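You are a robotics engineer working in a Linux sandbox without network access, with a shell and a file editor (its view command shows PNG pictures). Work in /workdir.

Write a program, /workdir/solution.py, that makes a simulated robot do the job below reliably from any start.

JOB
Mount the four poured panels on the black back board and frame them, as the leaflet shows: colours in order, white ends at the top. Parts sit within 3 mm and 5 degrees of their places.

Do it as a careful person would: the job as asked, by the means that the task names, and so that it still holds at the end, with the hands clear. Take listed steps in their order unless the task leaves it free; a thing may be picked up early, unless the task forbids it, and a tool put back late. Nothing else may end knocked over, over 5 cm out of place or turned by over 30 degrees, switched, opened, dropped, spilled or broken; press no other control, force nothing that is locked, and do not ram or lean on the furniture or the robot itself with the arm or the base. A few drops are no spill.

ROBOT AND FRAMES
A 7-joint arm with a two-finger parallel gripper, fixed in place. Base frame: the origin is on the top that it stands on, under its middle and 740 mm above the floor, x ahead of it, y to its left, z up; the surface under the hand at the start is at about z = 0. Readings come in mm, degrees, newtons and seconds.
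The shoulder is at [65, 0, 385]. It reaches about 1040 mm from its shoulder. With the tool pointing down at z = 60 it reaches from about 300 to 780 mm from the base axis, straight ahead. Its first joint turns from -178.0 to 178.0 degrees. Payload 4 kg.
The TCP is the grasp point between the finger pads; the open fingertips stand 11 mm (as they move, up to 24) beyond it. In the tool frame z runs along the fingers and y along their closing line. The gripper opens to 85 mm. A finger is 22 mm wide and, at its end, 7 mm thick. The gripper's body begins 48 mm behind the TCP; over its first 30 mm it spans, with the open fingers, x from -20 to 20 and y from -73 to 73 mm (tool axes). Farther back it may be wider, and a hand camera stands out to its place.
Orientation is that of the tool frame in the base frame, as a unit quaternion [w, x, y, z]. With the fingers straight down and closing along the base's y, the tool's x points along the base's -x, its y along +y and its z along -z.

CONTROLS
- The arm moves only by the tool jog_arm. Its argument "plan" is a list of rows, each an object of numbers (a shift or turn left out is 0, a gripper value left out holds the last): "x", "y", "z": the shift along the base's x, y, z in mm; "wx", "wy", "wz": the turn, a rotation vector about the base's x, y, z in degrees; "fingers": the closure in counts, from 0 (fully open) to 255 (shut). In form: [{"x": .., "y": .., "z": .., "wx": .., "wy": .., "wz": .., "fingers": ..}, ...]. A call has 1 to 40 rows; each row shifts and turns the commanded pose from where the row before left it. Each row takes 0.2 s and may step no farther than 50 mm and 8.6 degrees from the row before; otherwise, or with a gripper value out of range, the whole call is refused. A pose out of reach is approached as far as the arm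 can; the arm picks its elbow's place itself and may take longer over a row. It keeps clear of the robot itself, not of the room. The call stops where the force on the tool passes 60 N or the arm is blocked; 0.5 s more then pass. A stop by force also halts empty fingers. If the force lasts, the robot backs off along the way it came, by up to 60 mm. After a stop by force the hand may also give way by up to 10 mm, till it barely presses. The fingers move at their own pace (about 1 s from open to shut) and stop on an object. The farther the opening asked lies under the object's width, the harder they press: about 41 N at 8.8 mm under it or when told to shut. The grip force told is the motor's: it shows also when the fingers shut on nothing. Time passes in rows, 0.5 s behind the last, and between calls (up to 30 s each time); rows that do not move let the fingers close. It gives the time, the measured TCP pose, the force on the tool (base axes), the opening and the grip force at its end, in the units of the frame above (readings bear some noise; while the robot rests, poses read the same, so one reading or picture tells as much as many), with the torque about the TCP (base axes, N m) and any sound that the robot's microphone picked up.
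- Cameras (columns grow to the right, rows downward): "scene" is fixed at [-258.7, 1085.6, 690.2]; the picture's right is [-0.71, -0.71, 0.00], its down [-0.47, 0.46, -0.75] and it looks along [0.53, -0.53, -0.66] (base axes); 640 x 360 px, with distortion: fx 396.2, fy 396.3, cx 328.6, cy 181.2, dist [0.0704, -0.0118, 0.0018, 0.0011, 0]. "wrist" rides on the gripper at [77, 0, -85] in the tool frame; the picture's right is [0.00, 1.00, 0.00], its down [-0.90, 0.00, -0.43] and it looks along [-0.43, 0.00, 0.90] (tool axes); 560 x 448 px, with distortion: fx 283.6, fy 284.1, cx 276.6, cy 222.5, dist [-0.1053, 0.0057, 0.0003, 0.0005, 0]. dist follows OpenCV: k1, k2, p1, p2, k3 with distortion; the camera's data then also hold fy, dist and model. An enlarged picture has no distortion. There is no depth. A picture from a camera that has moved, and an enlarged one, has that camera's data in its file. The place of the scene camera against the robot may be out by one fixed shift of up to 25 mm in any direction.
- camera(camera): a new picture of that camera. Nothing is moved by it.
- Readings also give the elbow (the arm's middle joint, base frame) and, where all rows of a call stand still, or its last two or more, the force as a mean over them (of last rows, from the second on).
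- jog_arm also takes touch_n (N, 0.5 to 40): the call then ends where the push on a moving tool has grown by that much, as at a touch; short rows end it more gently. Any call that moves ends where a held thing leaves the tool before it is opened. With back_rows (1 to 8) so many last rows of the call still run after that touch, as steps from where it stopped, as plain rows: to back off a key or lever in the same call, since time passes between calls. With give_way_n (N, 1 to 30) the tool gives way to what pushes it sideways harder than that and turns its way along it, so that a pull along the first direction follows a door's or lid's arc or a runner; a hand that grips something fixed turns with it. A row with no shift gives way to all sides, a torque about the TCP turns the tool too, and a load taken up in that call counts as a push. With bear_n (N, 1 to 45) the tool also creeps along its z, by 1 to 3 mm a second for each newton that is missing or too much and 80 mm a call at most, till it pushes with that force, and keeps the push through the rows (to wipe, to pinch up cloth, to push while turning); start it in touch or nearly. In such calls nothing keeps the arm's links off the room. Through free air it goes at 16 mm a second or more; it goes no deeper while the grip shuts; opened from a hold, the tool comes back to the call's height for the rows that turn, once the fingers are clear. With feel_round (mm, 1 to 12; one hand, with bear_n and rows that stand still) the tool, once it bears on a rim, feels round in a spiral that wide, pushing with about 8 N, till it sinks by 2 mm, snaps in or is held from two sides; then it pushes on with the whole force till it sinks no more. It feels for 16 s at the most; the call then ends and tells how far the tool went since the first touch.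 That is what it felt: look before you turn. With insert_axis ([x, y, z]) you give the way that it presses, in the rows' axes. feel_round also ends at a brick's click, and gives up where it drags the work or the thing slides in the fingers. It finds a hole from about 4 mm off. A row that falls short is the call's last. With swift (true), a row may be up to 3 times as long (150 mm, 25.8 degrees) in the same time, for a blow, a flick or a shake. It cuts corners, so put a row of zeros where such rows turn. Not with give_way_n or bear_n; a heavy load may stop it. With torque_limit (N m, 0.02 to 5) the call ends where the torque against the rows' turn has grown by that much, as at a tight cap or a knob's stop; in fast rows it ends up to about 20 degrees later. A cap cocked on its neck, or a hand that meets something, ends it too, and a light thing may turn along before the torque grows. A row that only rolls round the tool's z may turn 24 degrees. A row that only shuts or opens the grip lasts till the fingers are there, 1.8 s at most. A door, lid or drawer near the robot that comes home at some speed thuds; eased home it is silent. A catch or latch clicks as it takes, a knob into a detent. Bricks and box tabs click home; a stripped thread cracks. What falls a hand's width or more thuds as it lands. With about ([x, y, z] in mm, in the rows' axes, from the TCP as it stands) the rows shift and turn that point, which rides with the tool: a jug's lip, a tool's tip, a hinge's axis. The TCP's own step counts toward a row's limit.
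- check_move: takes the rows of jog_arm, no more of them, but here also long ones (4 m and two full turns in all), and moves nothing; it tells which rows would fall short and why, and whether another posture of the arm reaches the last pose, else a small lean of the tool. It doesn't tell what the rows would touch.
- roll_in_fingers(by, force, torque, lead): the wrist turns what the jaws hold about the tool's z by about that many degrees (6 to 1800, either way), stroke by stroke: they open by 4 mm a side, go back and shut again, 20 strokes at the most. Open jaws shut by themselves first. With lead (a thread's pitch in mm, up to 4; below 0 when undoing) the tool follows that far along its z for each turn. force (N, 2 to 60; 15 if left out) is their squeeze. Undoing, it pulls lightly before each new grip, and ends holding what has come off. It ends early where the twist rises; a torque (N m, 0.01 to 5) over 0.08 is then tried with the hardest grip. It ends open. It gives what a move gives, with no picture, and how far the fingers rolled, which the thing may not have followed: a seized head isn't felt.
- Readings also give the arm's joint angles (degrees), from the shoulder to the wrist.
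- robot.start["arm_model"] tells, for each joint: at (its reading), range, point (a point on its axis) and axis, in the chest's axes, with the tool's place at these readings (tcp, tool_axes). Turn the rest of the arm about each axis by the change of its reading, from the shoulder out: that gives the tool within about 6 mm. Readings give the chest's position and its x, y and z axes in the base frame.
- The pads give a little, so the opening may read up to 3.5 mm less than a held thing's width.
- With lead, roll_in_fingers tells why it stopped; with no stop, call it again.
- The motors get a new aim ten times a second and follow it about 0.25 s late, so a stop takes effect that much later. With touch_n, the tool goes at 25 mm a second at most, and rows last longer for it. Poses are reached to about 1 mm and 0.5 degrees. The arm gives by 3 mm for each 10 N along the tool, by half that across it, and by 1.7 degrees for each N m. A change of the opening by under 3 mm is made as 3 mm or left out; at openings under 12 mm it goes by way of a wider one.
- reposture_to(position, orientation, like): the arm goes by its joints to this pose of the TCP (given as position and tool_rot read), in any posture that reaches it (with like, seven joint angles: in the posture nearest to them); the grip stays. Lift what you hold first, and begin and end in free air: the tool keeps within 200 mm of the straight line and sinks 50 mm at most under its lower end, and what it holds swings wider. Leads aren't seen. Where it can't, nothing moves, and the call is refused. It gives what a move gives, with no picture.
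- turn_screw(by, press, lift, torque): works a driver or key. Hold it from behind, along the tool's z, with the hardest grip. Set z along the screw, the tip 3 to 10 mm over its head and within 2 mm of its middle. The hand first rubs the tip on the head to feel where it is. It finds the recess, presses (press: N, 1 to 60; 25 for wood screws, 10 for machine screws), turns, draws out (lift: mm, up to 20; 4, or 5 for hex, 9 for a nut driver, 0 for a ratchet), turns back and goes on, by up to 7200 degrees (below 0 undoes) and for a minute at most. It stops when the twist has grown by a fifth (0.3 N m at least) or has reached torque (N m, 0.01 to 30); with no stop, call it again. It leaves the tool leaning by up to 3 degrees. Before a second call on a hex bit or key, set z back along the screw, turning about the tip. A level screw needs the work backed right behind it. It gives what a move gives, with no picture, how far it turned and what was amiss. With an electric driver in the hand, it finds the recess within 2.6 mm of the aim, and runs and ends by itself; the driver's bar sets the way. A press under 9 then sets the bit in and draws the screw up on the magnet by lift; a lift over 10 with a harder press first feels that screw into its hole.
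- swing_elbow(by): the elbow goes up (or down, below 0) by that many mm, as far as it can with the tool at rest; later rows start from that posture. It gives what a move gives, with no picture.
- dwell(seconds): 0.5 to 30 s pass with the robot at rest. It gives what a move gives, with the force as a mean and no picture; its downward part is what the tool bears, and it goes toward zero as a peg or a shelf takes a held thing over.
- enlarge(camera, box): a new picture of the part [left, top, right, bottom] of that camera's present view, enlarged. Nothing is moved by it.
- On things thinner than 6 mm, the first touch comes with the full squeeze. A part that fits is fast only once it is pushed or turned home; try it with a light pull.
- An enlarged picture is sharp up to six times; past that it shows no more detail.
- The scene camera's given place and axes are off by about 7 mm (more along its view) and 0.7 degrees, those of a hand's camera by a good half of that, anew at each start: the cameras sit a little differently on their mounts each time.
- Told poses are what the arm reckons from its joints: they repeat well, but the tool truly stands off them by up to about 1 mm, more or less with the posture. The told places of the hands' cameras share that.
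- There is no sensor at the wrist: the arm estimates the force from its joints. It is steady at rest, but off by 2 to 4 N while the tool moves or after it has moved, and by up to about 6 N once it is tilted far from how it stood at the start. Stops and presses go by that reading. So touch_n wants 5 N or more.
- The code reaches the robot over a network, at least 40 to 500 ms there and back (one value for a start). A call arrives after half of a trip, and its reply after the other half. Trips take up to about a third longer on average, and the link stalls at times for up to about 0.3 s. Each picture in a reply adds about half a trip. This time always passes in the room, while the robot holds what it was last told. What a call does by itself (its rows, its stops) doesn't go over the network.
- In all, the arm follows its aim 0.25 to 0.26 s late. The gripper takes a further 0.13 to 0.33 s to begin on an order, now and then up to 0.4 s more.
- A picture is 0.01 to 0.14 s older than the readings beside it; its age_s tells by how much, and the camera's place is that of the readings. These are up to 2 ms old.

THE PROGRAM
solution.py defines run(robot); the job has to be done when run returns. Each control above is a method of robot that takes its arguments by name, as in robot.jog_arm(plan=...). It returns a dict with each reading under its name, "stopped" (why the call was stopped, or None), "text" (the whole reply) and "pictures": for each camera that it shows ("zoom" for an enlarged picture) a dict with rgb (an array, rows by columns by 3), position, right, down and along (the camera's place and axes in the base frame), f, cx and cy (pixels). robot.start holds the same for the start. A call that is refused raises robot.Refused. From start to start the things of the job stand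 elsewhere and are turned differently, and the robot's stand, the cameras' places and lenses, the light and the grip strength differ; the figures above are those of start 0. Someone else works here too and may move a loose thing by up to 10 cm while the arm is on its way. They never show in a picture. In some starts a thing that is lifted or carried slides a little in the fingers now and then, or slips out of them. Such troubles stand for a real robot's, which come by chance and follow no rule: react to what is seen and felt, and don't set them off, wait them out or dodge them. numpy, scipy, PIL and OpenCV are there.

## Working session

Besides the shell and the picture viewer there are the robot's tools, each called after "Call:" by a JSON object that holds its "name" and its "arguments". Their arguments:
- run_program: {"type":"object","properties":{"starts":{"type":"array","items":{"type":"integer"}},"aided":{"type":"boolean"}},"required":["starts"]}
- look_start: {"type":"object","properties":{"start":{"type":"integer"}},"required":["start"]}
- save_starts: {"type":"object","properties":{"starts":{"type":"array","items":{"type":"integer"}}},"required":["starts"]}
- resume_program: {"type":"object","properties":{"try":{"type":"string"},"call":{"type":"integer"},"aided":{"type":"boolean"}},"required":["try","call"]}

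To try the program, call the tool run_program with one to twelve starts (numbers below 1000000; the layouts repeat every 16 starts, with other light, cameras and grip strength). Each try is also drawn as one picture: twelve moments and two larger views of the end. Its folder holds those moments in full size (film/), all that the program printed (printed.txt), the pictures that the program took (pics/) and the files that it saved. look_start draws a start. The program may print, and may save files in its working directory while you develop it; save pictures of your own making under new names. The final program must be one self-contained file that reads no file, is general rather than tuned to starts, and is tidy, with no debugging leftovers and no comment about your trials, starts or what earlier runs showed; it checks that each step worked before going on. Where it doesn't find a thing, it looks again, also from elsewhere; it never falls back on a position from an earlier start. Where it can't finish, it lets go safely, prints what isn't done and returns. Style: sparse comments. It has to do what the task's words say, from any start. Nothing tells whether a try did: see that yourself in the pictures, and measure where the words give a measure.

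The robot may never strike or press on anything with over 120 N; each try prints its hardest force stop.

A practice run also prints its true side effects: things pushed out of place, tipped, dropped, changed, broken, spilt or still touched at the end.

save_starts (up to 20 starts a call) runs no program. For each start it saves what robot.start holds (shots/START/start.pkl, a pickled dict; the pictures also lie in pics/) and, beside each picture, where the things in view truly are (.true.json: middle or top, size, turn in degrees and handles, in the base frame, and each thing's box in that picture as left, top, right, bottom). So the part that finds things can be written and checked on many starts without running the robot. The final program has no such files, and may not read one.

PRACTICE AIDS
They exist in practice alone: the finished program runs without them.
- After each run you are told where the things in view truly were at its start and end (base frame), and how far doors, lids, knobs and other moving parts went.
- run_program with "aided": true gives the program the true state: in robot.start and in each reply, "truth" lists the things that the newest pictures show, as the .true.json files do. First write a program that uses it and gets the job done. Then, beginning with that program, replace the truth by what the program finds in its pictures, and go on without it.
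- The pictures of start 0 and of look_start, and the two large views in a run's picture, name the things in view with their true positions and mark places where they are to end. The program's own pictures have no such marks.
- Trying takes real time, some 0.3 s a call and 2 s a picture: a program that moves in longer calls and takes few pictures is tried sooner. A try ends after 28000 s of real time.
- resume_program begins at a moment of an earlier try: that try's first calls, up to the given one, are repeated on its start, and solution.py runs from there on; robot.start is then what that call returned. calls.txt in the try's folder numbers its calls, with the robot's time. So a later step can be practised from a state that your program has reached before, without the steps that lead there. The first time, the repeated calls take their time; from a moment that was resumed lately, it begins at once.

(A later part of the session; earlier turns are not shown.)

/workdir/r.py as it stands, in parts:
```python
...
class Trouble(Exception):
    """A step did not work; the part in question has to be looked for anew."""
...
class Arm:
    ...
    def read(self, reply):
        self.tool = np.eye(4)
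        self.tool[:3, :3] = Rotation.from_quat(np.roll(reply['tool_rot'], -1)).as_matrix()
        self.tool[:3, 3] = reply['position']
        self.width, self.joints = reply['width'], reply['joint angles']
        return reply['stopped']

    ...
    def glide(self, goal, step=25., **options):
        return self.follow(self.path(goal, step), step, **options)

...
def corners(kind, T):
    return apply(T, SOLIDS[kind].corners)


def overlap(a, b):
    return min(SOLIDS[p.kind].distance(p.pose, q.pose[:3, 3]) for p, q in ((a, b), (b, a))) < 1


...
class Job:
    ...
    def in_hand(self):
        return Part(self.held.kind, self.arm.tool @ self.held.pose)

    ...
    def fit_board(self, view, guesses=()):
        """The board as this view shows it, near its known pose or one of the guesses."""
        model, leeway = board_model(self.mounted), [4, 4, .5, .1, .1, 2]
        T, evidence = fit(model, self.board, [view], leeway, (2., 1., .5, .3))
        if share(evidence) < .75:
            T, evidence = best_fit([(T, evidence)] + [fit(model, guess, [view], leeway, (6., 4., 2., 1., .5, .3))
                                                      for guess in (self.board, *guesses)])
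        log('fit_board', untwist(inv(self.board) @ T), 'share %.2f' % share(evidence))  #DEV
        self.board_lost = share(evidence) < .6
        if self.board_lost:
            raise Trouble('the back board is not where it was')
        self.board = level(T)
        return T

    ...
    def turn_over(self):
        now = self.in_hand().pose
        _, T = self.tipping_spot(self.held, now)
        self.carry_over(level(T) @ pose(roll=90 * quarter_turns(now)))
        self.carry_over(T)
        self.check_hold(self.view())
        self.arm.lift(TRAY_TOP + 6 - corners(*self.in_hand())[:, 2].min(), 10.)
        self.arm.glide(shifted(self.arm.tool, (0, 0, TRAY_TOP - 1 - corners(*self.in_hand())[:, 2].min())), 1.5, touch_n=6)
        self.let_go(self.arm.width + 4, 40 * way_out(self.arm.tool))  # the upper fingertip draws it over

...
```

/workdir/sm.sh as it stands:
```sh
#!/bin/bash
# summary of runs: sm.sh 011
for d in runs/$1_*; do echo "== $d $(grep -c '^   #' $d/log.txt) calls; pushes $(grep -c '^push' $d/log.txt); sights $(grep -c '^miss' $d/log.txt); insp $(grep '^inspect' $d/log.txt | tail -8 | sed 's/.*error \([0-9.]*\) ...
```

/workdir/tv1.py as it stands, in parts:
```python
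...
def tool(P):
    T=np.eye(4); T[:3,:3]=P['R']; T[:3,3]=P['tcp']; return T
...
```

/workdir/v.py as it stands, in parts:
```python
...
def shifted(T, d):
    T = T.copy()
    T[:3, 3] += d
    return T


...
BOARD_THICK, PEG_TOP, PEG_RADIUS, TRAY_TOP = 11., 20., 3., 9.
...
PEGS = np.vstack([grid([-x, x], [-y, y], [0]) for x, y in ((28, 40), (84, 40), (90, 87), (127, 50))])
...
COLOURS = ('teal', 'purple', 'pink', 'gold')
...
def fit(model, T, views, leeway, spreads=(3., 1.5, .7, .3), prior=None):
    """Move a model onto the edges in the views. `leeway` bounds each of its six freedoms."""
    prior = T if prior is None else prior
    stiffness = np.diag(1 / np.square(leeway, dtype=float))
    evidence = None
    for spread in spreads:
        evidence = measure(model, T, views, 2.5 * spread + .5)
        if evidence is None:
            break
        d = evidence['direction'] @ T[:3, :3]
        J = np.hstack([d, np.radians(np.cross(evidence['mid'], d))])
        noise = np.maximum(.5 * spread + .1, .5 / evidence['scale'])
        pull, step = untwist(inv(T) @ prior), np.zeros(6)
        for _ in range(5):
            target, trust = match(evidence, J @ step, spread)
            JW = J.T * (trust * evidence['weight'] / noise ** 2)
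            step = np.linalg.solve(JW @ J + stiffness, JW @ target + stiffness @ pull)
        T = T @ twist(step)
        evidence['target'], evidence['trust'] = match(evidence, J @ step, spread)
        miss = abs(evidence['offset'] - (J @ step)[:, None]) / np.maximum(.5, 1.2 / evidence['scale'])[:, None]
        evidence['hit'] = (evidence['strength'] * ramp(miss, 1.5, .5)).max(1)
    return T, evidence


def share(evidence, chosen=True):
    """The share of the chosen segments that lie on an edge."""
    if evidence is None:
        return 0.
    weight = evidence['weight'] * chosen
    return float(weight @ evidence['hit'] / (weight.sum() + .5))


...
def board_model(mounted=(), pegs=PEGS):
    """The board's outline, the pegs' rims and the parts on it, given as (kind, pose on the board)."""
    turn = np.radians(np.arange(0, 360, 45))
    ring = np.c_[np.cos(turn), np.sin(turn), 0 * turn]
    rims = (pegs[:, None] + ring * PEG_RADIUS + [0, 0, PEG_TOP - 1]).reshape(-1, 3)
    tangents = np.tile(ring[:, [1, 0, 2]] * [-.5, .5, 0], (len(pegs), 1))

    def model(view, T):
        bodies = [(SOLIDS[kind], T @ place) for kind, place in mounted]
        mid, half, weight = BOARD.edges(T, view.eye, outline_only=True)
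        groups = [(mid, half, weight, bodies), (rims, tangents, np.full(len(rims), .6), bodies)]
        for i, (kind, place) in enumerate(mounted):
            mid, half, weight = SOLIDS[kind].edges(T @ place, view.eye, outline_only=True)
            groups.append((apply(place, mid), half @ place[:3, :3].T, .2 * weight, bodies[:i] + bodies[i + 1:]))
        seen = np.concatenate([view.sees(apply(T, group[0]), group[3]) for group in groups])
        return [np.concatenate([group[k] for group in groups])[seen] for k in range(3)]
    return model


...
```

Call:
{"name": "run_program", "arguments": {"starts": [56,57,58,59,60,61,62,63]}}

```text
start 56: the program ran to its end; ended at 497 s after 346 calls; force stops 0; side effects: none; picture: runs/022_start56/film.png
truly, at the start (base frame, mm): black back board middle [311.0, 447.0, 10.0], turned -175.0 degrees; long oak rail middle [676.0, 500.0, 20.0], turned -90.0 degrees; long oak rail middle [568.0, 500.0, 20.0], turned -90.0 degrees; short oak rail middle [622.0, 500.0, 20.0], turned 90.0 degrees; short oak rail middle [496.0, 494.0, 20.0], turned -90.0 degrees; teal poured panel middle [-23.0, 419.0, 17.0], turned 2.0 degrees; purple poured panel middle [112.0, 636.0, 17.0], turned 66.0 degrees; pink poured panel middle [-44.0, 563.0, 17.0], turned 108.0 degrees; gold poured panel middle [47.0, 420.0, 17.0], turned 5.0 degrees; picture leaflet middle [402.0, 203.0, 133.0], turned 175.0 degrees; rail board middle [595.0, 500.0, 5.0], turned 180.0 degrees
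truly, at the end (base frame, mm): black back board middle [312.0, 447.0, 10.0], turned -176.0 degrees; long oak rail middle [305.0, 534.0, 22.0], turned -176.0 degrees; long oak rail middle [319.0, 361.0, 22.0], turned 5.0 degrees; short oak rail middle [186.0, 437.0, 22.0], turned -85.0 degrees; short oak rail middle [439.0, 457.0, 22.0], turned 94.0 degrees; teal poured panel middle [396.0, 454.0, 19.0], turned -176.0 degrees; purple poured panel middle [340.0, 450.0, 19.0], turned -176.0 degrees; pink poured panel middle [284.0, 445.0, 19.0], turned -175.0 degrees; gold poured panel middle [229.0, 441.0, 19.0], turned -176.0 degrees; picture leaflet middle [402.0, 203.0, 133.0], turned 175.0 degrees; panel board middle [24.0, 501.0, 5.0], turned -178.0 degrees; rail board middle [595.0, 500.0, 5.0], turned 180.0 degrees
truly, parts that move: medium pump slides from 0 (shut) to 18 (open) mm: -0 at the start, -0 to -0 on the way, -0 at the end; gold bottle lid turns from 0 (shut) to 150 (open) degrees: 0 at the start, 0 to 0 on the way, 0 at the end; berry bottle lid turns from 0 (shut) to 150 (open) degrees: 0 at the start, 0 to 0 on the way, 0 at the end
All four panels are mounted and framed.

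start 57: the program ran to its end; ended at 573 s after 308 calls; force stops 0; side effects: none; picture: runs/022_start57/film.png
truly, at the start (base frame, mm): black back board middle [303.0, 450.0, 10.0], turned -177.0 degrees; long oak rail middle [674.0, 491.0, 20.0], turned -89.0 degrees; long oak rail middle [566.0, 490.0, 20.0], turned -89.0 degrees; short oak rail middle [620.0, 491.0, 20.0], turned 91.0 degrees; short oak rail middle [487.0, 457.0, 20.0], turned -100.0 degrees; teal poured panel middle [-2.0, 423.0, 17.0], turned 15.0 degrees; purple poured panel middle [129.0, 639.0, 17.0], turned 103.0 degrees; pink poured panel middle [-59.0, 618.0, 17.0], turned 89.0 degrees; gold poured panel middle [75.0, 420.0, 17.0], turned 180.0 degrees; panel board middle [25.0, 500.0, 5.0], turned 180.0 degrees
truly, at the end (base frame, mm): black back board middle [304.0, 450.0, 10.0], turned -176.0 degrees; long oak rail middle [299.0, 537.0, 22.0], turned -176.0 degrees; long oak rail middle [309.0, 364.0, 22.0], turned 4.0 degrees; short oak rail middle [177.0, 443.0, 22.0], turned -87.0 degrees; short oak rail middle [431.0, 458.0, 22.0], turned 94.0 degrees; teal poured panel middle [387.0, 455.0, 19.0], turned -176.0 degrees; purple poured panel middle [332.0, 452.0, 19.0], turned -176.0 degrees; pink poured panel middle [276.0, 448.0, 19.0], turned -176.0 degrees; gold poured panel middle [220.0, 445.0, 19.0], turned -176.0 degrees; picture leaflet middle [388.0, 176.0, 133.0], turned 172.0 degrees; panel board middle [25.0, 500.0, 5.0], turned 180.0 degrees; rail board middle [593.0, 490.0, 5.0], turned -179.0 degrees
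truly, parts that move: medium pump slides from 0 (shut) to 18 (open) mm: -0 at the start, -0 to -0 on the way, -0 at the end; gold bottle lid turns from 0 (shut) to 150 (open) degrees: 0 at the start, 0 to 0 on the way, 0 at the end; berry bottle lid turns from 0 (shut) to 150 (open) degrees: 0 at the start, 0 to 0 on the way, 0 at the end; violet bottle lid turns from 0 (shut) to 150 (open) degrees: 0 at the start, 0 to 0 on the way, 0 at the end
All four panels are mounted and framed.

start 58: the program ran to its end; ended at 487 s after 333 calls; force stops 0; side effects: none; picture: runs/022_start58/film.png
truly, at the start (base frame, mm): black back board middle [504.0, 290.0, 10.0], turned 159.0 degrees; long oak rail middle [543.0, -76.0, 20.0], turned -167.0 degrees; long oak rail middle [480.0, 39.0, 20.0], turned -179.0 degrees; short oak rail middle [493.0, -15.0, 20.0], turned 1.0 degrees; short oak rail middle [479.0, 93.0, 20.0], turned -179.0 degrees; teal poured panel middle [420.0, 625.0, 17.0], turned -90.0 degrees; purple poured panel middle [631.0, 506.0, 17.0], turned 3.0 degrees; pink poured panel middle [581.0, 660.0, 17.0], turned 125.0 degrees; gold poured panel middle [420.0, 525.0, 17.0], turned 90.0 degrees; picture leaflet middle [205.0, 398.0, 133.0], turned 88.0 degrees
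truly, at the end (base frame, mm): black back board middle [505.0, 289.0, 10.0], turned 159.0 degrees; long oak rail middle [537.0, 371.0, 22.0], turned 159.0 degrees; long oak rail middle [474.0, 208.0, 22.0], turned -21.0 degrees; short oak rail middle [387.0, 335.0, 22.0], turned -111.0 degrees; short oak rail middle [623.0, 244.0, 22.0], turned 69.0 degrees; teal poured panel middle [583.0, 259.0, 19.0], turned 159.0 degrees; purple poured panel middle [531.0, 279.0, 19.0], turned 159.0 degrees; pink poured panel middle [479.0, 300.0, 19.0], turned 159.0 degrees; gold poured panel middle [427.0, 319.0, 19.0], turned 159.0 degrees; picture leaflet middle [205.0, 398.0, 133.0], turned 88.0 degrees; rail board middle [480.0, 12.0, 5.0], turned 91.0 degrees; panel board middle [500.0, 575.0, 5.0], turned 90.0 degrees
truly, parts that move: gold bottle lid turns from 0 (shut) to 150 (open) degrees: 0 at the start, 0 to 0 on the way, 0 at the end; berry bottle lid turns from 0 (shut) to 150 (open) degrees: 0 at the start, 0 to 0 on the way, 0 at the end
All four panels are mounted and framed.

start 59: the program ran to its end; ended at 480 s after 291 calls; force stops 0; side effects: none; picture: runs/022_start59/film.png
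truly, at the start (base frame, mm): black back board middle [444.0, 294.0, 10.0], turned 93.0 degrees; long oak rail middle [449.0, -76.0, 20.0], turned 178.0 degrees; long oak rail middle [485.0, 30.0, 20.0], turned -171.0 degrees; short oak rail middle [450.0, -22.0, 20.0], turned -2.0 degrees; short oak rail middle [453.0, 86.0, 20.0], turned 178.0 degrees; teal poured panel middle [361.0, 640.0, 17.0], turned 85.0 degrees; purple poured panel middle [585.0, 513.0, 17.0], turned 178.0 degrees; pink poured panel middle [530.0, 686.0, 17.0], turned -88.0 degrees; gold poured panel middle [376.0, 496.0, 17.0], turned -98.0 degrees; rail board middle [451.0, 5.0, 5.0], turned 88.0 degrees
truly, at the end (base frame, mm): black back board middle [445.0, 292.0, 10.0], turned 93.0 degrees; long oak rail middle [358.0, 288.0, 22.0], turned -87.0 degrees; long oak rail middle [532.0, 297.0, 22.0], turned 93.0 degrees; short oak rail middle [451.0, 166.0, 22.0], turned 3.0 degrees; short oak rail middle [438.0, 420.0, 22.0], turned -177.0 degrees; teal poured panel middle [449.0, 209.0, 19.0], turned 93.0 degrees; purple poured panel middle [446.0, 265.0, 19.0], turned 93.0 degrees; pink poured panel middle [443.0, 320.0, 19.0], turned 93.0 degrees; gold poured panel middle [440.0, 376.0, 19.0], turned 93.0 degrees; picture leaflet middle [139.0, 413.0, 133.0], turned 97.0 degrees; panel board middle [450.0, 575.0, 5.0], turned 90.0 degrees; rail board middle [451.0, 5.0, 5.0], turned 88.0 degrees
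truly, parts that move: gold bottle lid turns from 0 (shut) to 150 (open) degrees: 0 at the start, 0 to 0 on the way, 0 at the end; berry bottle lid turns from 0 (shut) to 150 (open) degrees: 0 at the start, 0 to 0 on the way, 0 at the end; violet bottle lid turns from 0 (shut) to 150 (open) degrees: 0 at the start, 0 to 0 on the way, 0 at the end
All four panels are mounted and framed.

start 60: the program ran to its end; ended at 405 s after 296 calls; force stops 0; side effects: none; picture: runs/022_start60/film.png
truly, at the start (base frame, mm): black back board middle [370.0, 340.0, 10.0], turned 90.0 degrees; long oak rail middle [424.0, -22.0, 20.0], turned 5.0 degrees; long oak rail middle [404.0, 95.0, 20.0], turned -180.0 degrees; short oak rail middle [404.0, 41.0, 20.0], turned 0.0 degrees; short oak rail middle [445.0, 135.0, 20.0], turned 0.0 degrees; teal poured panel middle [302.0, 673.0, 17.0], turned -85.0 degrees; purple poured panel middle [538.0, 585.0, 17.0], turned 7.0 degrees; pink poured panel middle [489.0, 719.0, 17.0], turned 109.0 degrees; gold poured panel middle [326.0, 571.0, 17.0], turned -161.0 degrees; rail board middle [404.0, 68.0, 5.0], turned 90.0 degrees; picture leaflet middle [93.0, 378.0, 133.0], turned 92.0 degrees
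truly, at the end (base frame, mm): black back board middle [371.0, 338.0, 10.0], turned 90.0 degrees; long oak rail middle [458.0, 338.0, 22.0], turned 90.0 degrees; long oak rail middle [284.0, 338.0, 22.0], turned -90.0 degrees; short oak rail middle [370.0, 211.0, 22.0], turned -1.0 degrees; short oak rail middle [371.0, 465.0, 22.0], turned 180.0 degrees; teal poured panel middle [370.0, 254.0, 19.0], turned 90.0 degrees; purple poured panel middle [370.0, 310.0, 19.0], turned 90.0 degrees; pink poured panel middle [371.0, 366.0, 19.0], turned 90.0 degrees; gold poured panel middle [370.0, 422.0, 19.0], turned 90.0 degrees; picture leaflet middle [93.0, 378.0, 133.0], turned 92.0 degrees; panel board middle [386.0, 630.0, 5.0], turned 95.0 degrees; rail board middle [404.0, 68.0, 5.0], turned 90.0 degrees
truly, parts that move: gold bottle lid turns from 0 (shut) to 150 (open) degrees: 0 at the start, 0 to 0 on the way, 0 at the end; berry bottle lid turns from 0 (shut) to 150 (open) degrees: 0 at the start, 0 to 0 on the way, 0 at the end
All four panels are mounted and framed.

start 61: the program ran to its end; ended at 380 s after 303 calls; force stops 0; side effects: none; picture: runs/022_start61/film.png
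truly, at the start (base frame, mm): black back board middle [309.0, 471.0, 10.0], turned -83.0 degrees; long oak rail middle [675.0, 504.0, 20.0], turned 100.0 degrees; long oak rail middle [557.0, 512.0, 20.0], turned -91.0 degrees; short oak rail middle [611.0, 511.0, 20.0], turned 89.0 degrees; short oak rail middle [503.0, 513.0, 20.0], turned -91.0 degrees; teal poured panel middle [-50.0, 401.0, 17.0], turned -3.0 degrees; purple poured panel middle [124.0, 626.0, 17.0], turned 170.0 degrees; pink poured panel middle [6.0, 616.0, 17.0], turned -154.0 degrees; gold poured panel middle [97.0, 421.0, 17.0], turned -176.0 degrees; panel board middle [41.0, 497.0, 5.0], turned -176.0 degrees
truly, at the end (base frame, mm): black back board middle [309.0, 472.0, 10.0], turned -83.0 degrees; long oak rail middle [222.0, 461.0, 22.0], turned -83.0 degrees; long oak rail middle [395.0, 483.0, 22.0], turned 97.0 degrees; short oak rail middle [324.0, 346.0, 22.0], turned 7.0 degrees; short oak rail middle [293.0, 597.0, 22.0], turned -173.0 degrees; teal poured panel middle [298.0, 555.0, 19.0], turned -83.0 degrees; purple poured panel middle [305.0, 499.0, 19.0], turned -83.0 degrees; pink poured panel middle [312.0, 444.0, 19.0], turned -83.0 degrees; gold poured panel middle [318.0, 389.0, 19.0], turned -83.0 degrees; picture leaflet middle [431.0, 172.0, 133.0], turned -173.0 degrees; rail board middle [584.0, 512.0, 5.0], turned 179.0 degrees; panel board middle [41.0, 497.0, 5.0], turned -176.0 degrees
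truly, parts that move: medium pump slides from 0 (shut) to 18 (open) mm: -0 at the start, -0 to -0 on the way, -0 at the end; gold bottle lid turns from 0 (shut) to 150 (open) degrees: 0 at the start, 0 to 0 on the way, 0 at the end; berry bottle lid turns from 0 (shut) to 150 (open) degrees: 0 at the start, 0 to 0 on the way, 0 at the end; violet bottle lid turns from 0 (shut) to 150 (open) degrees: 0 at the start, 0 to 0 on the way, 0 at the end
All four panels are mounted and framed.

start 62: the program ran to its end; ended at 394 s after 308 calls; force stops 0; side effects: none; picture: runs/022_start62/film.png
truly, at the start (base frame, mm): black back board middle [518.0, 161.0, 10.0], turned -159.0 degrees; long oak rail middle [761.0, -124.0, 20.0], turned -135.0 degrees; long oak rail middle [684.0, -48.0, 20.0], turned -135.0 degrees; short oak rail middle [701.0, -120.0, 20.0], turned 48.0 degrees; short oak rail middle [677.0, 56.0, 20.0], turned 58.0 degrees; teal poured panel middle [191.0, 314.0, 17.0], turned -48.0 degrees; purple poured panel middle [417.0, 342.0, 17.0], turned -39.0 degrees; pink poured panel middle [329.0, 477.0, 17.0], turned 132.0 degrees; gold poured panel middle [265.0, 221.0, 17.0], turned 135.0 degrees; picture leaflet middle [376.0, -131.0, 133.0], turned 134.0 degrees; rail board middle [704.0, -67.0, 5.0], turned 135.0 degrees
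truly, at the end (base frame, mm): black back board middle [518.0, 162.0, 10.0], turned -159.0 degrees; long oak rail middle [487.0, 243.0, 22.0], turned -159.0 degrees; long oak rail middle [549.0, 80.0, 22.0], turned 21.0 degrees; short oak rail middle [399.0, 117.0, 22.0], turned -69.0 degrees; short oak rail middle [637.0, 207.0, 22.0], turned 111.0 degrees; teal poured panel middle [596.0, 191.0, 19.0], turned -159.0 degrees; purple poured panel middle [544.0, 171.0, 19.0], turned -159.0 degrees; pink poured panel middle [492.0, 152.0, 19.0], turned -159.0 degrees; gold poured panel middle [440.0, 132.0, 19.0], turned -159.0 degrees; picture leaflet middle [376.0, -131.0, 133.0], turned 134.0 degrees; rail board middle [704.0, -67.0, 5.0], turned 135.0 degrees; panel board middle [283.0, 331.0, 5.0], turned 132.0 degrees
truly, parts that move: medium pump slides from 0 (shut) to 18 (open) mm: -0 at the start, -0 to -0 on the way, -0 at the end; gold bottle lid turns from 0 (shut) to 150 (open) degrees: 0 at the start, 0 to 0 on the way, 0 at the end; berry bottle lid turns from 0 (shut) to 150 (open) degrees: 0 at the start, 0 to 0 on the way, 0 at the end
All four panels are mounted and framed.

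start 63: the program ran to its end; ended at 405 s after 292 calls; force stops 0; side effects: none; picture: runs/022_start63/film.png
truly, at the start (base frame, mm): black back board middle [395.0, 277.0, 10.0], turned 179.0 degrees; long oak rail middle [400.0, -76.0, 20.0], turned 180.0 degrees; long oak rail middle [400.0, 32.0, 20.0], turned 180.0 degrees; short oak rail middle [400.0, -22.0, 20.0], turned 0.0 degrees; short oak rail middle [363.0, 111.0, 20.0], turned 19.0 degrees; teal poured panel middle [309.0, 602.0, 17.0], turned -84.0 degrees; purple poured panel middle [540.0, 529.0, 17.0], turned -4.0 degrees; pink poured panel middle [468.0, 652.0, 17.0], turned 83.0 degrees; gold poured panel middle [298.0, 478.0, 17.0], turned -91.0 degrees; rail board middle [400.0, 5.0, 5.0], turned 90.0 degrees
truly, at the end (base frame, mm): black back board middle [396.0, 277.0, 10.0], turned 179.0 degrees; long oak rail middle [398.0, 363.0, 22.0], turned 179.0 degrees; long oak rail middle [395.0, 189.0, 22.0], turned -1.0 degrees; short oak rail middle [269.0, 278.0, 22.0], turned -91.0 degrees; short oak rail middle [523.0, 275.0, 22.0], turned 89.0 degrees; teal poured panel middle [480.0, 275.0, 19.0], turned 179.0 degrees; purple poured panel middle [424.0, 276.0, 19.0], turned 179.0 degrees; pink poured panel middle [368.0, 277.0, 19.0], turned 179.0 degrees; gold poured panel middle [313.0, 277.0, 19.0], turned 179.0 degrees; picture leaflet middle [104.0, 379.0, 133.0], turned 90.0 degrees; rail board middle [400.0, 5.0, 5.0], turned 90.0 degrees; panel board middle [394.0, 561.0, 5.0], turned 96.0 degrees
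truly, parts that move: gold bottle lid turns from 0 (shut) to 150 (open) degrees: 0 at the start, 0 to 0 on the way, 0 at the end; berry bottle lid turns from 0 (shut) to 150 (open) degrees: 0 at the start, 0 to 0 on the way, 0 at the end; violet bottle lid turns from 0 (shut) to 150 (open) degrees: 0 at the start, 0 to 0 on the way, 0 at the end
All four panels are mounted and framed.
```

```bash
cd /workdir; ./sm.sh 022 150 14; ls runs/022_start56 | head -20; cat runs/022_start56/printed.txt | head -5; for n in 9 11 13 15; do python3 - <<E
import json,glob
print($n,{t['name']:(t['centre'],t['yaw']) for f in glob.glob('/workdir/shots/$n/pics/*.true.json') for t in json.load(open(f))['things'] if t['name'] in ('picture leaflet','panel board','rail board')})
E
done
```

```text
== runs/022_start56 346 calls; pushes 9; sights 25; insp 1.8 0.9 0.9 0.9 2.4 2.4 1.7 1.7 
   purple: TROUBLE stopped in row 10: the held thing left the tool; the commanded pose is now the measured one
   purple: TROUBLE stopped in row 10: the held thing left the tool; the commanded pose is now the measured one
== runs/022_start57 308 calls; pushes 8; sights 24; insp 1.5 0.7 0.9 0.8 1.1 1.8 1.6 2.0 
   gold: TROUBLE the part has been moved
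== runs/022_start58 333 calls; pushes 8; sights 21; insp 2.1 0.5 0.8 1.0 1.2 1.7 1.2 1.3 
   teal: TROUBLE stopped in row 15: the held thing left the tool; the commanded pose is now the measured one
   gold: TROUBLE stopped in row 5: the held thing left the tool; the commanded pose is now the measured one
== runs/022_start59 291 calls; pushes 8; sights 22; insp 1.2 0.4 0.6 0.4 2.2 1.1 1.4 1.1 
== runs/022_start60 296 calls; pushes 9; sights 24; insp 0.4 0.4 0.3 0.5 1.7 1.3 1.1 1.1 
   long: push 6 height 8.6
== runs/022_start61 303 calls; pushes 8; sights 25; insp 0.2 1.0 0.4 1.4 1.1 1.9 1.1 1.4 
== runs/022_start62 308 calls; pushes 10; sights 25; insp 0.3 0.5 0.4 0.7 1.3 2.2 2.3 1.9 
   purple: TROUBLE stopped in row 5: the held thing left the tool; the commanded pose is now the measured one
   short: TROUBLE the part has been moved
   short: push 6 height 9.5
   short: push 9 height 9.3
== runs/022_start63 292 calls; pushes 8; sights 22; insp 2.2 0.9 0.9 0.9 2.3 3.1 2.4 1.6 
calls.txt
film
film.png
log.txt
pics
printed.txt
rec.pkl
solution.py
All four panels are mounted and framed.
9 {'picture leaflet': ([388.0, 176.0, 133.0], 172.0), 'rail board': ([593.0, 490.0, 5.0], -179.0), 'panel board': ([25.0, 500.0, 5.0], 180.0)}
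11 {'picture leaflet': ([139.0, 413.0, 133.0], 97.0)}
13 {'panel board': ([41.0, 497.0, 5.0], -176.0), 'picture leaflet': ([431.0, 172.0, 133.0], -173.0)}
15 {'panel board': ([394.0, 561.0, 5.0], 96.0), 'rail board': ([400.0, 5.0, 5.0], 90.0), 'picture leaflet': ([104.0, 379.0, 133.0], 90.0)}
```

```bash
cd /workdir; for d in runs/02[12]_* runs/017_*; do echo "$(basename $d | cut -c5-) views $(grep -c '^cal view' $d/log.txt) ok $(grep -c '^cal error' $d/log.txt) err $(grep '^cal error' $d/log.txt | tail -1 | cut -d' ' -f3) minshare $(grep '^cal view' $d/log.txt | cut -d' ' -f3 | sort | head -1) leaflet $(grep '^leaflet' $d/log.txt | head -1 | cut -d' ' -f2) minfind $(grep '^find' $d/log.txt | cut -d' ' -f4 | sort | head -2 | tr '\n' ' ') minhover $(grep '^hover' $d/log.txt | awk '{print $NF}' | sort | head -3 | tr '\n' ' ') minhold $(grep '^hold' $d/log.txt | cut -d' ' -f2 | sort | head -2| tr '\n' ' ') board $(grep '^fit_board' $d/log.txt | awk '{print $NF}' | sort | head -1) room $(grep '^travel' $d/log.txt | cut -d' ' -f3 | sort -n | head -1) slid $(grep -c SLID $d/log.txt) $(tail -1 $d/log.txt)"; done
```

```text
start48 views 5 ok 5 err 0.11 minshare 0.97 leaflet 0.25 minfind 0.63 0.63  minhover 0.41 0.67 0.69  minhold 0.43 0.47  board 0.72 room 8 slid 0 cpu 46.61
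start49 views 5 ok 5 err 0.09 minshare 0.96 leaflet 0.21 minfind 0.69 0.69  minhover 0.02 0.51 0.56  minhold 0.70 0.72  board 0.74 room 14 slid 1 cpu 66.63
start50 views 5 ok 5 err 0.07 minshare 0.98 leaflet 0.22 minfind 0.65 0.77  minhover 0.69 0.76 0.76  minhold 0.72 0.76  board 0.80 room 39 slid 1 cpu 35.95
start51 views 5 ok 5 err 0.11 minshare 0.96 leaflet 0.33 minfind 0.60 0.70  minhover 0.65 0.65 0.65  minhold 0.65 0.71  board 0.69 room 34 slid 1 cpu 42.33
start52 views 5 ok 5 err 0.09 minshare 0.97 leaflet 0.32 minfind 0.77 0.78  minhover 0.68 0.69 0.71  minhold 0.67 0.68  board 0.78 room 21 slid 1 cpu 42.41
start53 views 5 ok 5 err 0.10 minshare 0.97 leaflet 0.26 minfind 0.75 0.76  minhover 0.68 0.69 0.69  minhold 0.61 0.64  board 0.75 room -6 slid 0 cpu 44.19
start54 views 5 ok 5 err 0.07 minshare 0.98 leaflet 0.29 minfind 0.67 0.72  minhover 0.69 0.70 0.77  minhold 0.67 0.70  board 0.78 room 49 slid 0 cpu 42.44
start55 views 5 ok 5 err 0.07 minshare 0.97 leaflet 0.30 minfind 0.66 0.72  minhover 0.77 0.79 0.80  minhold 0.77 0.77  board 0.79 room 15 slid 0 cpu 36.49
start56 views 5 ok 5 err 0.12 minshare 0.96 leaflet 0.26 minfind 0.60 0.66  minhover 0.68 0.69 0.72  minhold 0.60 0.71  board 0.72 room 4 slid 1 cpu 68.01
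start57 views 5 ok 5 err 0.10 minshare 0.97 leaflet 0.22 minfind 0.70 0.73  minhover 0.26 0.48 0.69  minhold 0.42 0.49  board 0.78 room 22 slid 0 cpu 54.66
start58 views 5 ok 5 err 0.08 minshare 0.98 leaflet 0.23 minfind 0.74 0.75  minhover 0.70 0.73 0.74  minhold 0.74 0.77  board 0.74 room 32 slid 0 cpu 63.46
start59 views 5 ok 5 err 0.08 minshare 0.98 leaflet 0.31 minfind 0.76 0.77  minhover 0.76 0.76 0.76  minhold 0.75 0.75  board 0.77 room 43 slid 1 cpu 48.21
start60 views 5 ok 5 err 0.10 minshare 0.97 leaflet 0.31 minfind 0.75 0.76  minhover 0.73 0.73 0.73  minhold 0.68 0.68  board 0.73 room 33 slid 0 cpu 52.38
start61 views 5 ok 5 err 0.08 minshare 0.97 leaflet 0.32 minfind 0.64 0.69  minhover 0.50 0.63 0.63  minhold 0.41 0.43  board 0.72 room 29 slid 0 cpu 55.06
start62 views 5 ok 5 err 0.06 minshare 0.97 leaflet 0.23 minfind 0.69 0.71  minhover 0.11 0.63 0.74  minhold 0.68 0.71  board 0.78 room 25 slid 0 cpu 51.81
start63 views 5 ok 5 err 0.12 minshare 0.96 leaflet 0.25 minfind 0.72 0.73  minhover 0.69 0.71 0.72  minhold 0.62 0.62  board 0.72 room 18 slid 1 cpu 51.72
start29 views 5 ok 5 err 0.10 minshare 0.96 leaflet 0.20 minfind 0.63 0.63  minhover 0.47 0.62 0.64  minhold 0.42 0.48  board 0.69 room 36 slid 0 cpu 73.23
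start32 views 5 ok 5 err 0.08 minshare 0.97 leaflet 0.25 minfind 0.41 0.44  minhover 0.42 0.49 0.49  minhold 0.51 0.54  board 0.89 room 46 slid 1 cpu 258.24
start33 views 5 ok 5 err 0.08 minshare 0.97 leaflet 0.21 minfind 0.69 0.73  minhover 0.60 0.61 0.63  minhold 0.62 0.71  board 0.93 room 129 slid 0 cpu 124.40
start38 views 5 ok 5 err 0.07 minshare 0.97 leaflet 0.17 minfind 0.63 0.64  minhover 0.66 0.67 0.69  minhold 0.73 0.76  board 0.78 room 12 slid 0 cpu 98.98
```

```bash
cd /workdir; cat v.py r.py | grep -v '#DEV$' > /tmp/final.py; wc -l /tmp/final.py; awk 'length>120{print FILENAME": "FNR": "length}' /tmp/final.py; python3 -m pyflakes /tmp/final.py 2>&1 | head; python3 - <<'E'
import re,ast,collections
s=open('/tmp/final.py').read(); t=ast.parse(s)
words=collections.Counter(re.findall(r'[A-Za-z_]\w*',s))
print('once:',[n.name for n in ast.walk(t) if isinstance(n,(ast.FunctionDef,ast.ClassDef)) and words[n.name]<2])
for f in ast.walk(t):
    if isinstance(f,ast.FunctionDef):
        st={n.id for n in ast.walk(f) if isinstance(n,ast.Name) and isinstance(n.ctx,ast.Store)}|{a.arg for a in f.args.args}
        ld={n.id for n in ast.walk(f) if isinstance(n,ast.Name) and isinstance(n.ctx,ast.Load)}
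        u=st-ld-{'_','self'}
        if u: print(f.name,u)
print([n.id for a in t.body if isinstance(a,ast.Assign) for n in ast.walk(a.targets[0]) if isinstance(n,ast.Name) and words[n.id]<2])
E
grep -n "prior\|pegs=\|enough\|border\|peaks=\|margin=\|cell=\|z=19" /tmp/final.py | cut -c1-140; for d in runs/02[12]_*; do awk -v d=$(basename $d) '/^=====/{k++} /^fit_board/{print $NF, d, k, prev} /^(hold|travel)/{prev=$1}' $d/log.txt; done | sort | head -14
```

```text
1543 /tmp/final.py
/tmp/final.py: 1369: 123
python3.13: No module named pyflakes
once: ['run']
[]
110:    def hides(self, T, eye, points, margin=1.):
221:    def sees(self, points, bodies=(), border=3):
223:        seen = ((u > border) & (u < self.extent - 1 - border)).all(-1)
231:        rgb = cv2.remap(self.rgb, flat, None, cv2.INTER_LINEAR, borderMode=cv2.BORDER_REPLICATE)
239:    def box(self, points, margin=8):
265:def scan(view, centre, radius, z, layers, score, angles, cell=2.5, count=3):
304:def spot_board(view, centre, radius, cell=4.):
317:def spot_trays(view, centre, radius, cell=5.):
366:def spot_parts(view, kind, centre, radius, z=19., cell=2.5, count=3):
396:def edge_peaks(view, mid, half, reach, peaks=4):
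439:def fit(model, T, views, leeway, spreads=(3., 1.5, .7, .3), prior=None):
441:    prior = T if prior is None else prior
451:        pull, step = untwist(inv(T) @ prior), np.zeros(6)
483:def board_model(mounted=(), pegs=PEGS):
605:def fit_part(kind, guesses, views, others, flat, enough=.8):
612:        if results[-1][0] > enough:
851:def locate_board(view, centre, radius, cell=4., rise=.01):
1198:        """A grasp from which the part can be mounted or righted, else one good enough to bring it nearer."""
0.69 021_start51 8 travel
0.72 021_start48 7 travel
0.72 021_start48 8 travel
0.72 021_start51 7 travel
0.72 021_start51 8 travel
0.72 022_start56 8 travel
0.72 022_start61 8 travel
0.72 022_start63 8 travel
0.73 022_start60 8 travel
0.73 022_start63 8 travel
0.74 021_start49 8 travel
0.74 022_start56 7 travel
0.74 022_start56 8 travel
0.74 022_start58 8 travel
```

```bash
cd /workdir; python3 - <<'E'
s=open('v.py').read()
def rep(a,b):
    global s
    assert s.count(a)==1,(a,s.count(a)); s=s.replace(a,b)
rep("spreads=(3., 1.5, .7, .3), prior=None):","spreads=(3., 1.5, .7, .3)):")
rep("""    prior = T if prior is None else prior
    stiffness = np.diag(1 / np.square(leeway, dtype=float))
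    evidence = None
""","""    stiffness = np.diag(1 / np.square(leeway, dtype=float))
    prior, evidence = T, None
""")
rep("def board_model(mounted=(), pegs=PEGS):","def board_model(mounted=()):")
rep("(pegs[:, None] + ring","(PEGS[:, None] + ring"); rep("(len(pegs), 1)","(len(PEGS), 1)")
open('v.py','w').write(s)
s=open('r.py').read()
rep("self.board_lost = share(evidence) < .6\n","self.board_lost = share(evidence) < .55\n")
rep("""        self.arm.glide(shifted(self.arm.tool, (0, 0, TRAY_TOP - 1 - corners(*self.in_hand())[:, 2].min())), 1.5, touch_n=6)
""","""        self.arm.glide(shifted(self.arm.tool, (0, 0, TRAY_TOP - 1 - bottom(*self.in_hand()))), 1.5, touch_n=6)
""")
import re
s,n=re.subn(r"corners\(((?:[^()]|\([^()]*\))*)\)\[:, 2\]\.min\(\)",r"bottom(\1)",s); print(n)
rep("""def overlap(a, b):""","""def bottom(kind, T):
    return corners(kind, T)[:, 2].min()


def overlap(a, b):""")
open('r.py','w').write(s)
E
grep -n "bottom(" r.py | cut -c1-150
cat > dev_drop.py <<'E'

# ---- dev test: let go of parts at random points of the carry
_mount, _jog = Job.mount_part, Arm.jog
def mount_part(self, slot):
    if not hasattr(self, 'rng'):
        self.rng = np.random.default_rng(int(abs(self.optics['wrist'][0][0, 3]) * 1e4)); self.dropped = set()
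    if id(slot) not in self.dropped and self.rng.random() < (.35 if slot.kind in COLOURS else .7):
        self.arm.drop = self.rng.random()
    self.dropped.add(id(slot))
    return _mount(self, slot)
def jog(self, rows, **options):
    at, self.drop = getattr(self, 'drop', None), None
    if at is None: return _jog(self, rows, **options)
    k = int(at * (len(rows) - 1)); rows = [dict(r) for r in rows[:k + 3]]
    rows[k]['fingers'] = int((85.2 - self.width - 8) / .335)
    _jog(self, rows)
    raise Trouble('test drop %.2f at %s' % (at, self.tool[:3, 3].round()))
Job.mount_part, Arm.jog = mount_part, jog
E
cat v.py r.py dev.py dev_drop.py > solution.py; python3 -m py_compile solution.py && echo ok
```

```text
6
136:def bottom(kind, T):
598:        self.arm.lift(max(15, self.carrying_height() - bottom(kind, T)), 10.)
649:        height = self.carrying_height() + 3 - bottom(self.held.kind, T)
686:        leaning = pose(-abs(gripped), 0, TRAY_TOP - bottom(kind, leaning)) @ leaning
708:        self.arm.lift(TRAY_TOP + 6 - bottom(*self.in_hand()), 10.)
709:        self.arm.glide(shifted(self.arm.tool, (0, 0, TRAY_TOP - 1 - bottom(*self.in_hand()))), 1.5, touch_n=6)
718:        self.arm.glide(shifted(self.arm.tool, (0, 0, -bottom(*self.in_hand()) - 3)), 2., touch_n=6)
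737:                        self.arm.lift(max(0, self.carrying_height() - bottom(*self.in_hand())), 8.)
ok
```

Call:
{"name": "run_program", "arguments": {"starts": [64,65,66,67,68,69]}}

```text
start 64: the program ran to its end; ended at 594 s after 189 calls; force stops 0; side effects: none; picture: runs/023_start64/film.png
truly, at the start (base frame, mm): black back board middle [287.0, 504.0, 10.0], turned -82.0 degrees; long oak rail middle [664.0, 516.0, 20.0], turned -79.0 degrees; long oak rail middle [558.0, 495.0, 20.0], turned -79.0 degrees; short oak rail middle [611.0, 506.0, 20.0], turned 101.0 degrees; short oak rail middle [482.0, 507.0, 20.0], turned -61.0 degrees; teal poured panel middle [-25.0, 420.0, 17.0], turned 0.0 degrees; purple poured panel middle [89.0, 650.0, 17.0], turned 69.0 degrees; pink poured panel middle [-69.0, 635.0, 17.0], turned 131.0 degrees; gold poured panel middle [54.0, 427.0, 17.0], turned 10.0 degrees; panel board middle [25.0, 500.0, 5.0], turned 180.0 degrees
truly, at the end (base frame, mm): black back board middle [287.0, 504.0, 10.0], turned -82.0 degrees; long oak rail middle [664.0, 516.0, 20.0], turned -79.0 degrees; long oak rail middle [558.0, 495.0, 20.0], turned -79.0 degrees; short oak rail middle [611.0, 506.0, 20.0], turned 101.0 degrees; short oak rail middle [482.0, 507.0, 20.0], turned -61.0 degrees; teal poured panel middle [-25.0, 420.0, 17.0], turned 0.0 degrees; purple poured panel middle [89.0, 650.0, 17.0], turned 69.0 degrees; pink poured panel middle [-69.0, 635.0, 17.0], turned 131.0 degrees; gold poured panel middle [54.0, 427.0, 17.0], turned 10.0 degrees; picture leaflet middle [406.0, 177.0, 133.0], turned 172.0 degrees; rail board middle [584.0, 500.0, 5.0], turned -169.0 degrees
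truly, parts that move: teal bottle lid turns from 0 (shut) to 150 (open) degrees: 0 at the start, 0 to 0 on the way, 0 at the end; berry bottle lid turns from 0 (shut) to 150 (open) degrees: 0 at the start, 0 to 0 on the way, 0 at the end; violet bottle lid turns from 0 (shut) to 150 (open) degrees: 0 at the start, 0 to 0 on the way, 0 at the end
Stopped: the part was not found
Not mounted: teal panel, purple panel, pink panel, gold panel, long rail, long rail, short rail, short rail

start 65: the program ran to its end; ended at 1344 s after 602 calls; force stops 0; side effects: none; picture: runs/023_start65/film.png
truly, at the start (base frame, mm): black back board middle [305.0, 527.0, 10.0], turned 178.0 degrees; long oak rail middle [680.0, 517.0, 20.0], turned -90.0 degrees; long oak rail middle [551.0, 489.0, 20.0], turned 89.0 degrees; short oak rail middle [625.0, 501.0, 20.0], turned 87.0 degrees; short oak rail middle [501.0, 530.0, 20.0], turned 88.0 degrees; teal poured panel middle [-55.0, 443.0, 17.0], turned 98.0 degrees; purple poured panel middle [88.0, 672.0, 14.0], turned -86.0 degrees; pink poured panel middle [-64.0, 577.0, 17.0], turned -8.0 degrees; gold poured panel middle [79.0, 398.0, 17.0], turned 15.0 degrees; picture leaflet middle [405.0, 185.0, 133.0], turned -178.0 degrees
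truly, at the end (base frame, mm): black back board middle [307.0, 527.0, 10.0], turned 178.0 degrees; long oak rail middle [28.0, 541.0, 17.0], turned -136.0 degrees; long oak rail middle [304.0, 440.0, 22.0], turned -2.0 degrees; short oak rail middle [625.0, 502.0, 20.0], turned 87.0 degrees; short oak rail middle [501.0, 530.0, 20.0], turned 88.0 degrees; teal poured panel middle [391.0, 524.0, 19.0], turned 178.0 degrees; purple poured panel middle [335.0, 526.0, 19.0], turned 178.0 degrees; pink poured panel middle [279.0, 527.0, 19.0], turned 178.0 degrees; gold poured panel middle [223.0, 530.0, 19.0], turned 178.0 degrees; panel board middle [29.0, 501.0, 5.0], turned 179.0 degrees; clean stir stick middle [-211.0, 246.0, 99.0], turned 81.0 degrees; clean stir stick middle [-243.0, 273.0, 99.0], turned -159.0 degrees; stick pot middle [-235.0, 250.0, 65.0], turned -90.0 degrees; clean stir stick middle [-251.0, 231.0, 99.0], turned -42.0 degrees; berry bottle lid middle [-355.0, 657.0, 38.0], turned to 0.0 degrees (shut 0.0, open 150.0); berry bottle cap middle [-365.0, 656.0, 38.0], turned -84.0 degrees
truly, parts that move: gold bottle lid turns from 0 (shut) to 150 (open) degrees: 0 at the start, 0 to 0 on the way, 0 at the end; berry bottle lid turns from 0 (shut) to 150 (open) degrees: 0 at the start, 0 to 0 on the way, 0 at the end; violet bottle lid turns from 0 (shut) to 150 (open) degrees: 0 at the start, 0 to 0 on the way, 0 at the end
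Stopped: test drop 0.71 at [344. 634.  71.]
Not mounted: long rail, short rail, short rail

start 66: the program ran to its end; ended at 580 s after 451 calls; force stops 0; side effects: none; picture: runs/023_start66/film.png
truly, at the start (base frame, mm): black back board middle [495.0, 123.0, 10.0], turned 134.0 degrees; long oak rail middle [802.0, -83.0, 20.0], turned -136.0 degrees; long oak rail middle [684.0, -48.0, 20.0], turned -135.0 degrees; short oak rail middle [723.0, -86.0, 20.0], turned 45.0 degrees; short oak rail middle [646.0, -10.0, 20.0], turned -135.0 degrees; teal poured panel middle [187.0, 373.0, 17.0], turned 165.0 degrees; purple poured panel middle [455.0, 356.0, 17.0], turned -64.0 degrees; pink poured panel middle [324.0, 477.0, 17.0], turned -32.0 degrees; gold poured panel middle [310.0, 262.0, 17.0], turned 59.0 degrees; picture leaflet middle [356.0, -171.0, 133.0], turned 139.0 degrees; rail board middle [704.0, -67.0, 5.0], turned 135.0 degrees
truly, at the end (base frame, mm): black back board middle [495.0, 122.0, 10.0], turned 134.0 degrees; long oak rail middle [558.0, 183.0, 22.0], turned 134.0 degrees; long oak rail middle [433.0, 62.0, 22.0], turned -46.0 degrees; short oak rail middle [407.0, 214.0, 22.0], turned -136.0 degrees; short oak rail middle [584.0, 31.0, 22.0], turned 44.0 degrees; teal poured panel middle [553.0, 62.0, 19.0], turned 134.0 degrees; purple poured panel middle [515.0, 102.0, 19.0], turned 134.0 degrees; pink poured panel middle [475.0, 142.0, 19.0], turned 134.0 degrees; gold poured panel middle [437.0, 182.0, 19.0], turned 134.0 degrees; picture leaflet middle [356.0, -171.0, 133.0], turned 139.0 degrees; panel board middle [301.0, 336.0, 5.0], turned 135.0 degrees; rail board middle [704.0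, -67.0, 5.0], turned 135.0 degrees
truly, parts that move: gold bottle lid turns from 0 (shut) to 150 (open) degrees: 0 at the start, 0 to 0 on the way, 0 at the end; berry bottle lid turns from 0 (shut) to 150 (open) degrees: 0 at the start, 0 to 0 on the way, 0 at the end; violet bottle lid turns from 0 (shut) to 150 (open) degrees: 0 at the start, 0 to 0 on the way, 0 at the end
All four panels are mounted and framed.

start 67: the program ran to its end; ended at 720 s after 522 calls; force stops 0; side effects: none; picture: runs/023_start67/film.png
truly, at the start (base frame, mm): black back board middle [405.0, 350.0, 10.0], turned 166.0 degrees; long oak rail middle [398.0, -15.0, 20.0], turned 177.0 degrees; long oak rail middle [383.0, 86.0, 20.0], turned 178.0 degrees; short oak rail middle [381.0, 32.0, 20.0], turned -2.0 degrees; short oak rail middle [389.0, 161.0, 20.0], turned 159.0 degrees; teal poured panel middle [320.0, 675.0, 17.0], turned -90.0 degrees; purple poured panel middle [480.0, 575.0, 17.0], turned 90.0 degrees; pink poured panel middle [520.0, 711.0, 17.0], turned 32.0 degrees; gold poured panel middle [320.0, 575.0, 17.0], turned 90.0 degrees; picture leaflet middle [96.0, 370.0, 133.0], turned 90.0 degrees; panel board middle [400.0, 625.0, 5.0], turned 90.0 degrees; rail board middle [382.0, 59.0, 5.0], turned 88.0 degrees
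truly, at the end (base frame, mm): black back board middle [406.0, 350.0, 10.0], turned 166.0 degrees; long oak rail middle [385.0, 265.0, 22.0], turned -14.0 degrees; long oak rail middle [428.0, 434.0, 22.0], turned 166.0 degrees; short oak rail middle [530.0, 319.0, 22.0], turned 76.0 degrees; short oak rail middle [283.0, 381.0, 22.0], turned -104.0 degrees; teal poured panel middle [487.0, 329.0, 19.0], turned 166.0 degrees; purple poured panel middle [434.0, 343.0, 19.0], turned 166.0 degrees; pink poured panel middle [379.0, 357.0, 19.0], turned 166.0 degrees; gold poured panel middle [325.0, 370.0, 19.0], turned 166.0 degrees; picture leaflet middle [96.0, 370.0, 133.0], turned 90.0 degrees; rail board middle [382.0, 59.0, 5.0], turned 88.0 degrees; panel board middle [400.0, 625.0, 5.0], turned 90.0 degrees
truly, parts that move: gold bottle lid turns from 0 (shut) to 150 (open) degrees: 0 at the start, 0 to 0 on the way, 0 at the end; berry bottle lid turns from 0 (shut) to 150 (open) degrees: 0 at the start, 0 to 0 on the way, 0 at the end; violet bottle lid turns from 0 (shut) to 150 (open) degrees: 0 at the start, 0 to 0 on the way, 0 at the end; teal bottle lid turns from 0 (shut) to 150 (open) degrees: 0 at the start, 0 to 0 on the way, 0 at the end
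All four panels are mounted and framed.

start 68: the program ran to its end; ended at 571 s after 424 calls; force stops 0; side effects: none; picture: runs/023_start68/film.png
truly, at the start (base frame, mm): black back board middle [503.0, 280.0, 10.0], turned -95.0 degrees; long oak rail middle [500.0, -76.0, 20.0], turned 180.0 degrees; long oak rail middle [500.0, 32.0, 20.0], turned 180.0 degrees; short oak rail middle [500.0, -22.0, 20.0], turned 0.0 degrees; short oak rail middle [502.0, 94.0, 20.0], turned -4.0 degrees; teal poured panel middle [424.0, 657.0, 17.0], turned -9.0 degrees; purple poured panel middle [574.0, 513.0, 17.0], turned 86.0 degrees; pink poured panel middle [543.0, 611.0, 17.0], turned 61.0 degrees; gold poured panel middle [409.0, 504.0, 17.0], turned -119.0 degrees; picture leaflet middle [195.0, 328.0, 133.0], turned 97.0 degrees; panel board middle [498.0, 568.0, 5.0], turned 86.0 degrees
truly, at the end (base frame, mm): black back board middle [503.0, 279.0, 10.0], turned -95.0 degrees; long oak rail middle [500.0, -76.0, 20.0], turned 180.0 degrees; long oak rail middle [500.0, 32.0, 20.0], turned 180.0 degrees; short oak rail middle [500.0, -22.0, 20.0], turned 0.0 degrees; short oak rail middle [502.0, 94.0, 20.0], turned -4.0 degrees; teal poured panel middle [496.0, 195.0, 19.0], turned 85.0 degrees; purple poured panel middle [501.0, 252.0, 19.0], turned 85.0 degrees; pink poured panel middle [494.0, 347.0, 24.0], turned 85.0 degrees; gold poured panel middle [409.0, 505.0, 17.0], turned -118.0 degrees; panel board middle [498.0, 568.0, 5.0], turned 86.0 degrees; picture leaflet middle [195.0, 328.0, 133.0], turned 97.0 degrees; rail board middle [500.0, 5.0, 5.0], turned 90.0 degrees
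truly, parts that move: gold bottle lid turns from 0 (shut) to 150 (open) degrees: 0 at the start, 0 to 0 on the way, 0 at the end
Stopped: the part has been moved
Not mounted: pink panel, gold panel, long rail, long rail, short rail, short rail

start 69: the program ran to its end; ended at 837 s after 349 calls; force stops 0; side effects: none; picture: runs/023_start69/film.png
truly, at the start (base frame, mm): black back board middle [474.0, 213.0, 10.0], turned -2.0 degrees; long oak rail middle [500.0, -126.0, 20.0], turned -180.0 degrees; long oak rail middle [500.0, -18.0, 20.0], turned -180.0 degrees; short oak rail middle [500.0, -72.0, 20.0], turned 0.0 degrees; short oak rail middle [500.0, 58.0, 20.0], turned 9.0 degrees; teal poured panel middle [411.0, 567.0, 17.0], turned -85.0 degrees; purple poured panel middle [651.0, 464.0, 17.0], turned -161.0 degrees; pink poured panel middle [556.0, 596.0, 17.0], turned 70.0 degrees; gold poured panel middle [411.0, 405.0, 17.0], turned -32.0 degrees; rail board middle [500.0, -45.0, 5.0], turned 90.0 degrees; picture leaflet middle [196.0, 311.0, 133.0], turned 93.0 degrees
truly, at the end (base frame, mm): black back board middle [475.0, 213.0, 10.0], turned -2.0 degrees; long oak rail middle [500.0, -126.0, 20.0], turned -180.0 degrees; long oak rail middle [480.0, 107.0, 8.0], turned -2.0 degrees; short oak rail middle [500.0, -72.0, 20.0], turned 0.0 degrees; short oak rail middle [500.0, 55.0, 20.0], turned 7.0 degrees; teal poured panel middle [559.0, 210.0, 19.0], turned 178.0 degrees; purple poured panel middle [504.0, 212.0, 19.0], turned 178.0 degrees; pink poured panel middle [448.0, 214.0, 19.0], turned 178.0 degrees; gold poured panel middle [392.0, 216.0, 19.0], turned 178.0 degrees; picture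 leaflet middle [196.0, 311.0, 133.0], turned 93.0 degrees; panel board middle [495.0, 525.0, 5.0], turned 95.0 degrees; rail board middle [500.0, -45.0, 5.0], turned 90.0 degrees
truly, parts that move: violet bottle lid turns from 0 (shut) to 150 (open) degrees: 0 at the start, 0 to 0 on the way, 0 at the end
Stopped: no grasp reaches the part
Not mounted: long rail, long rail, short rail, short rail
```

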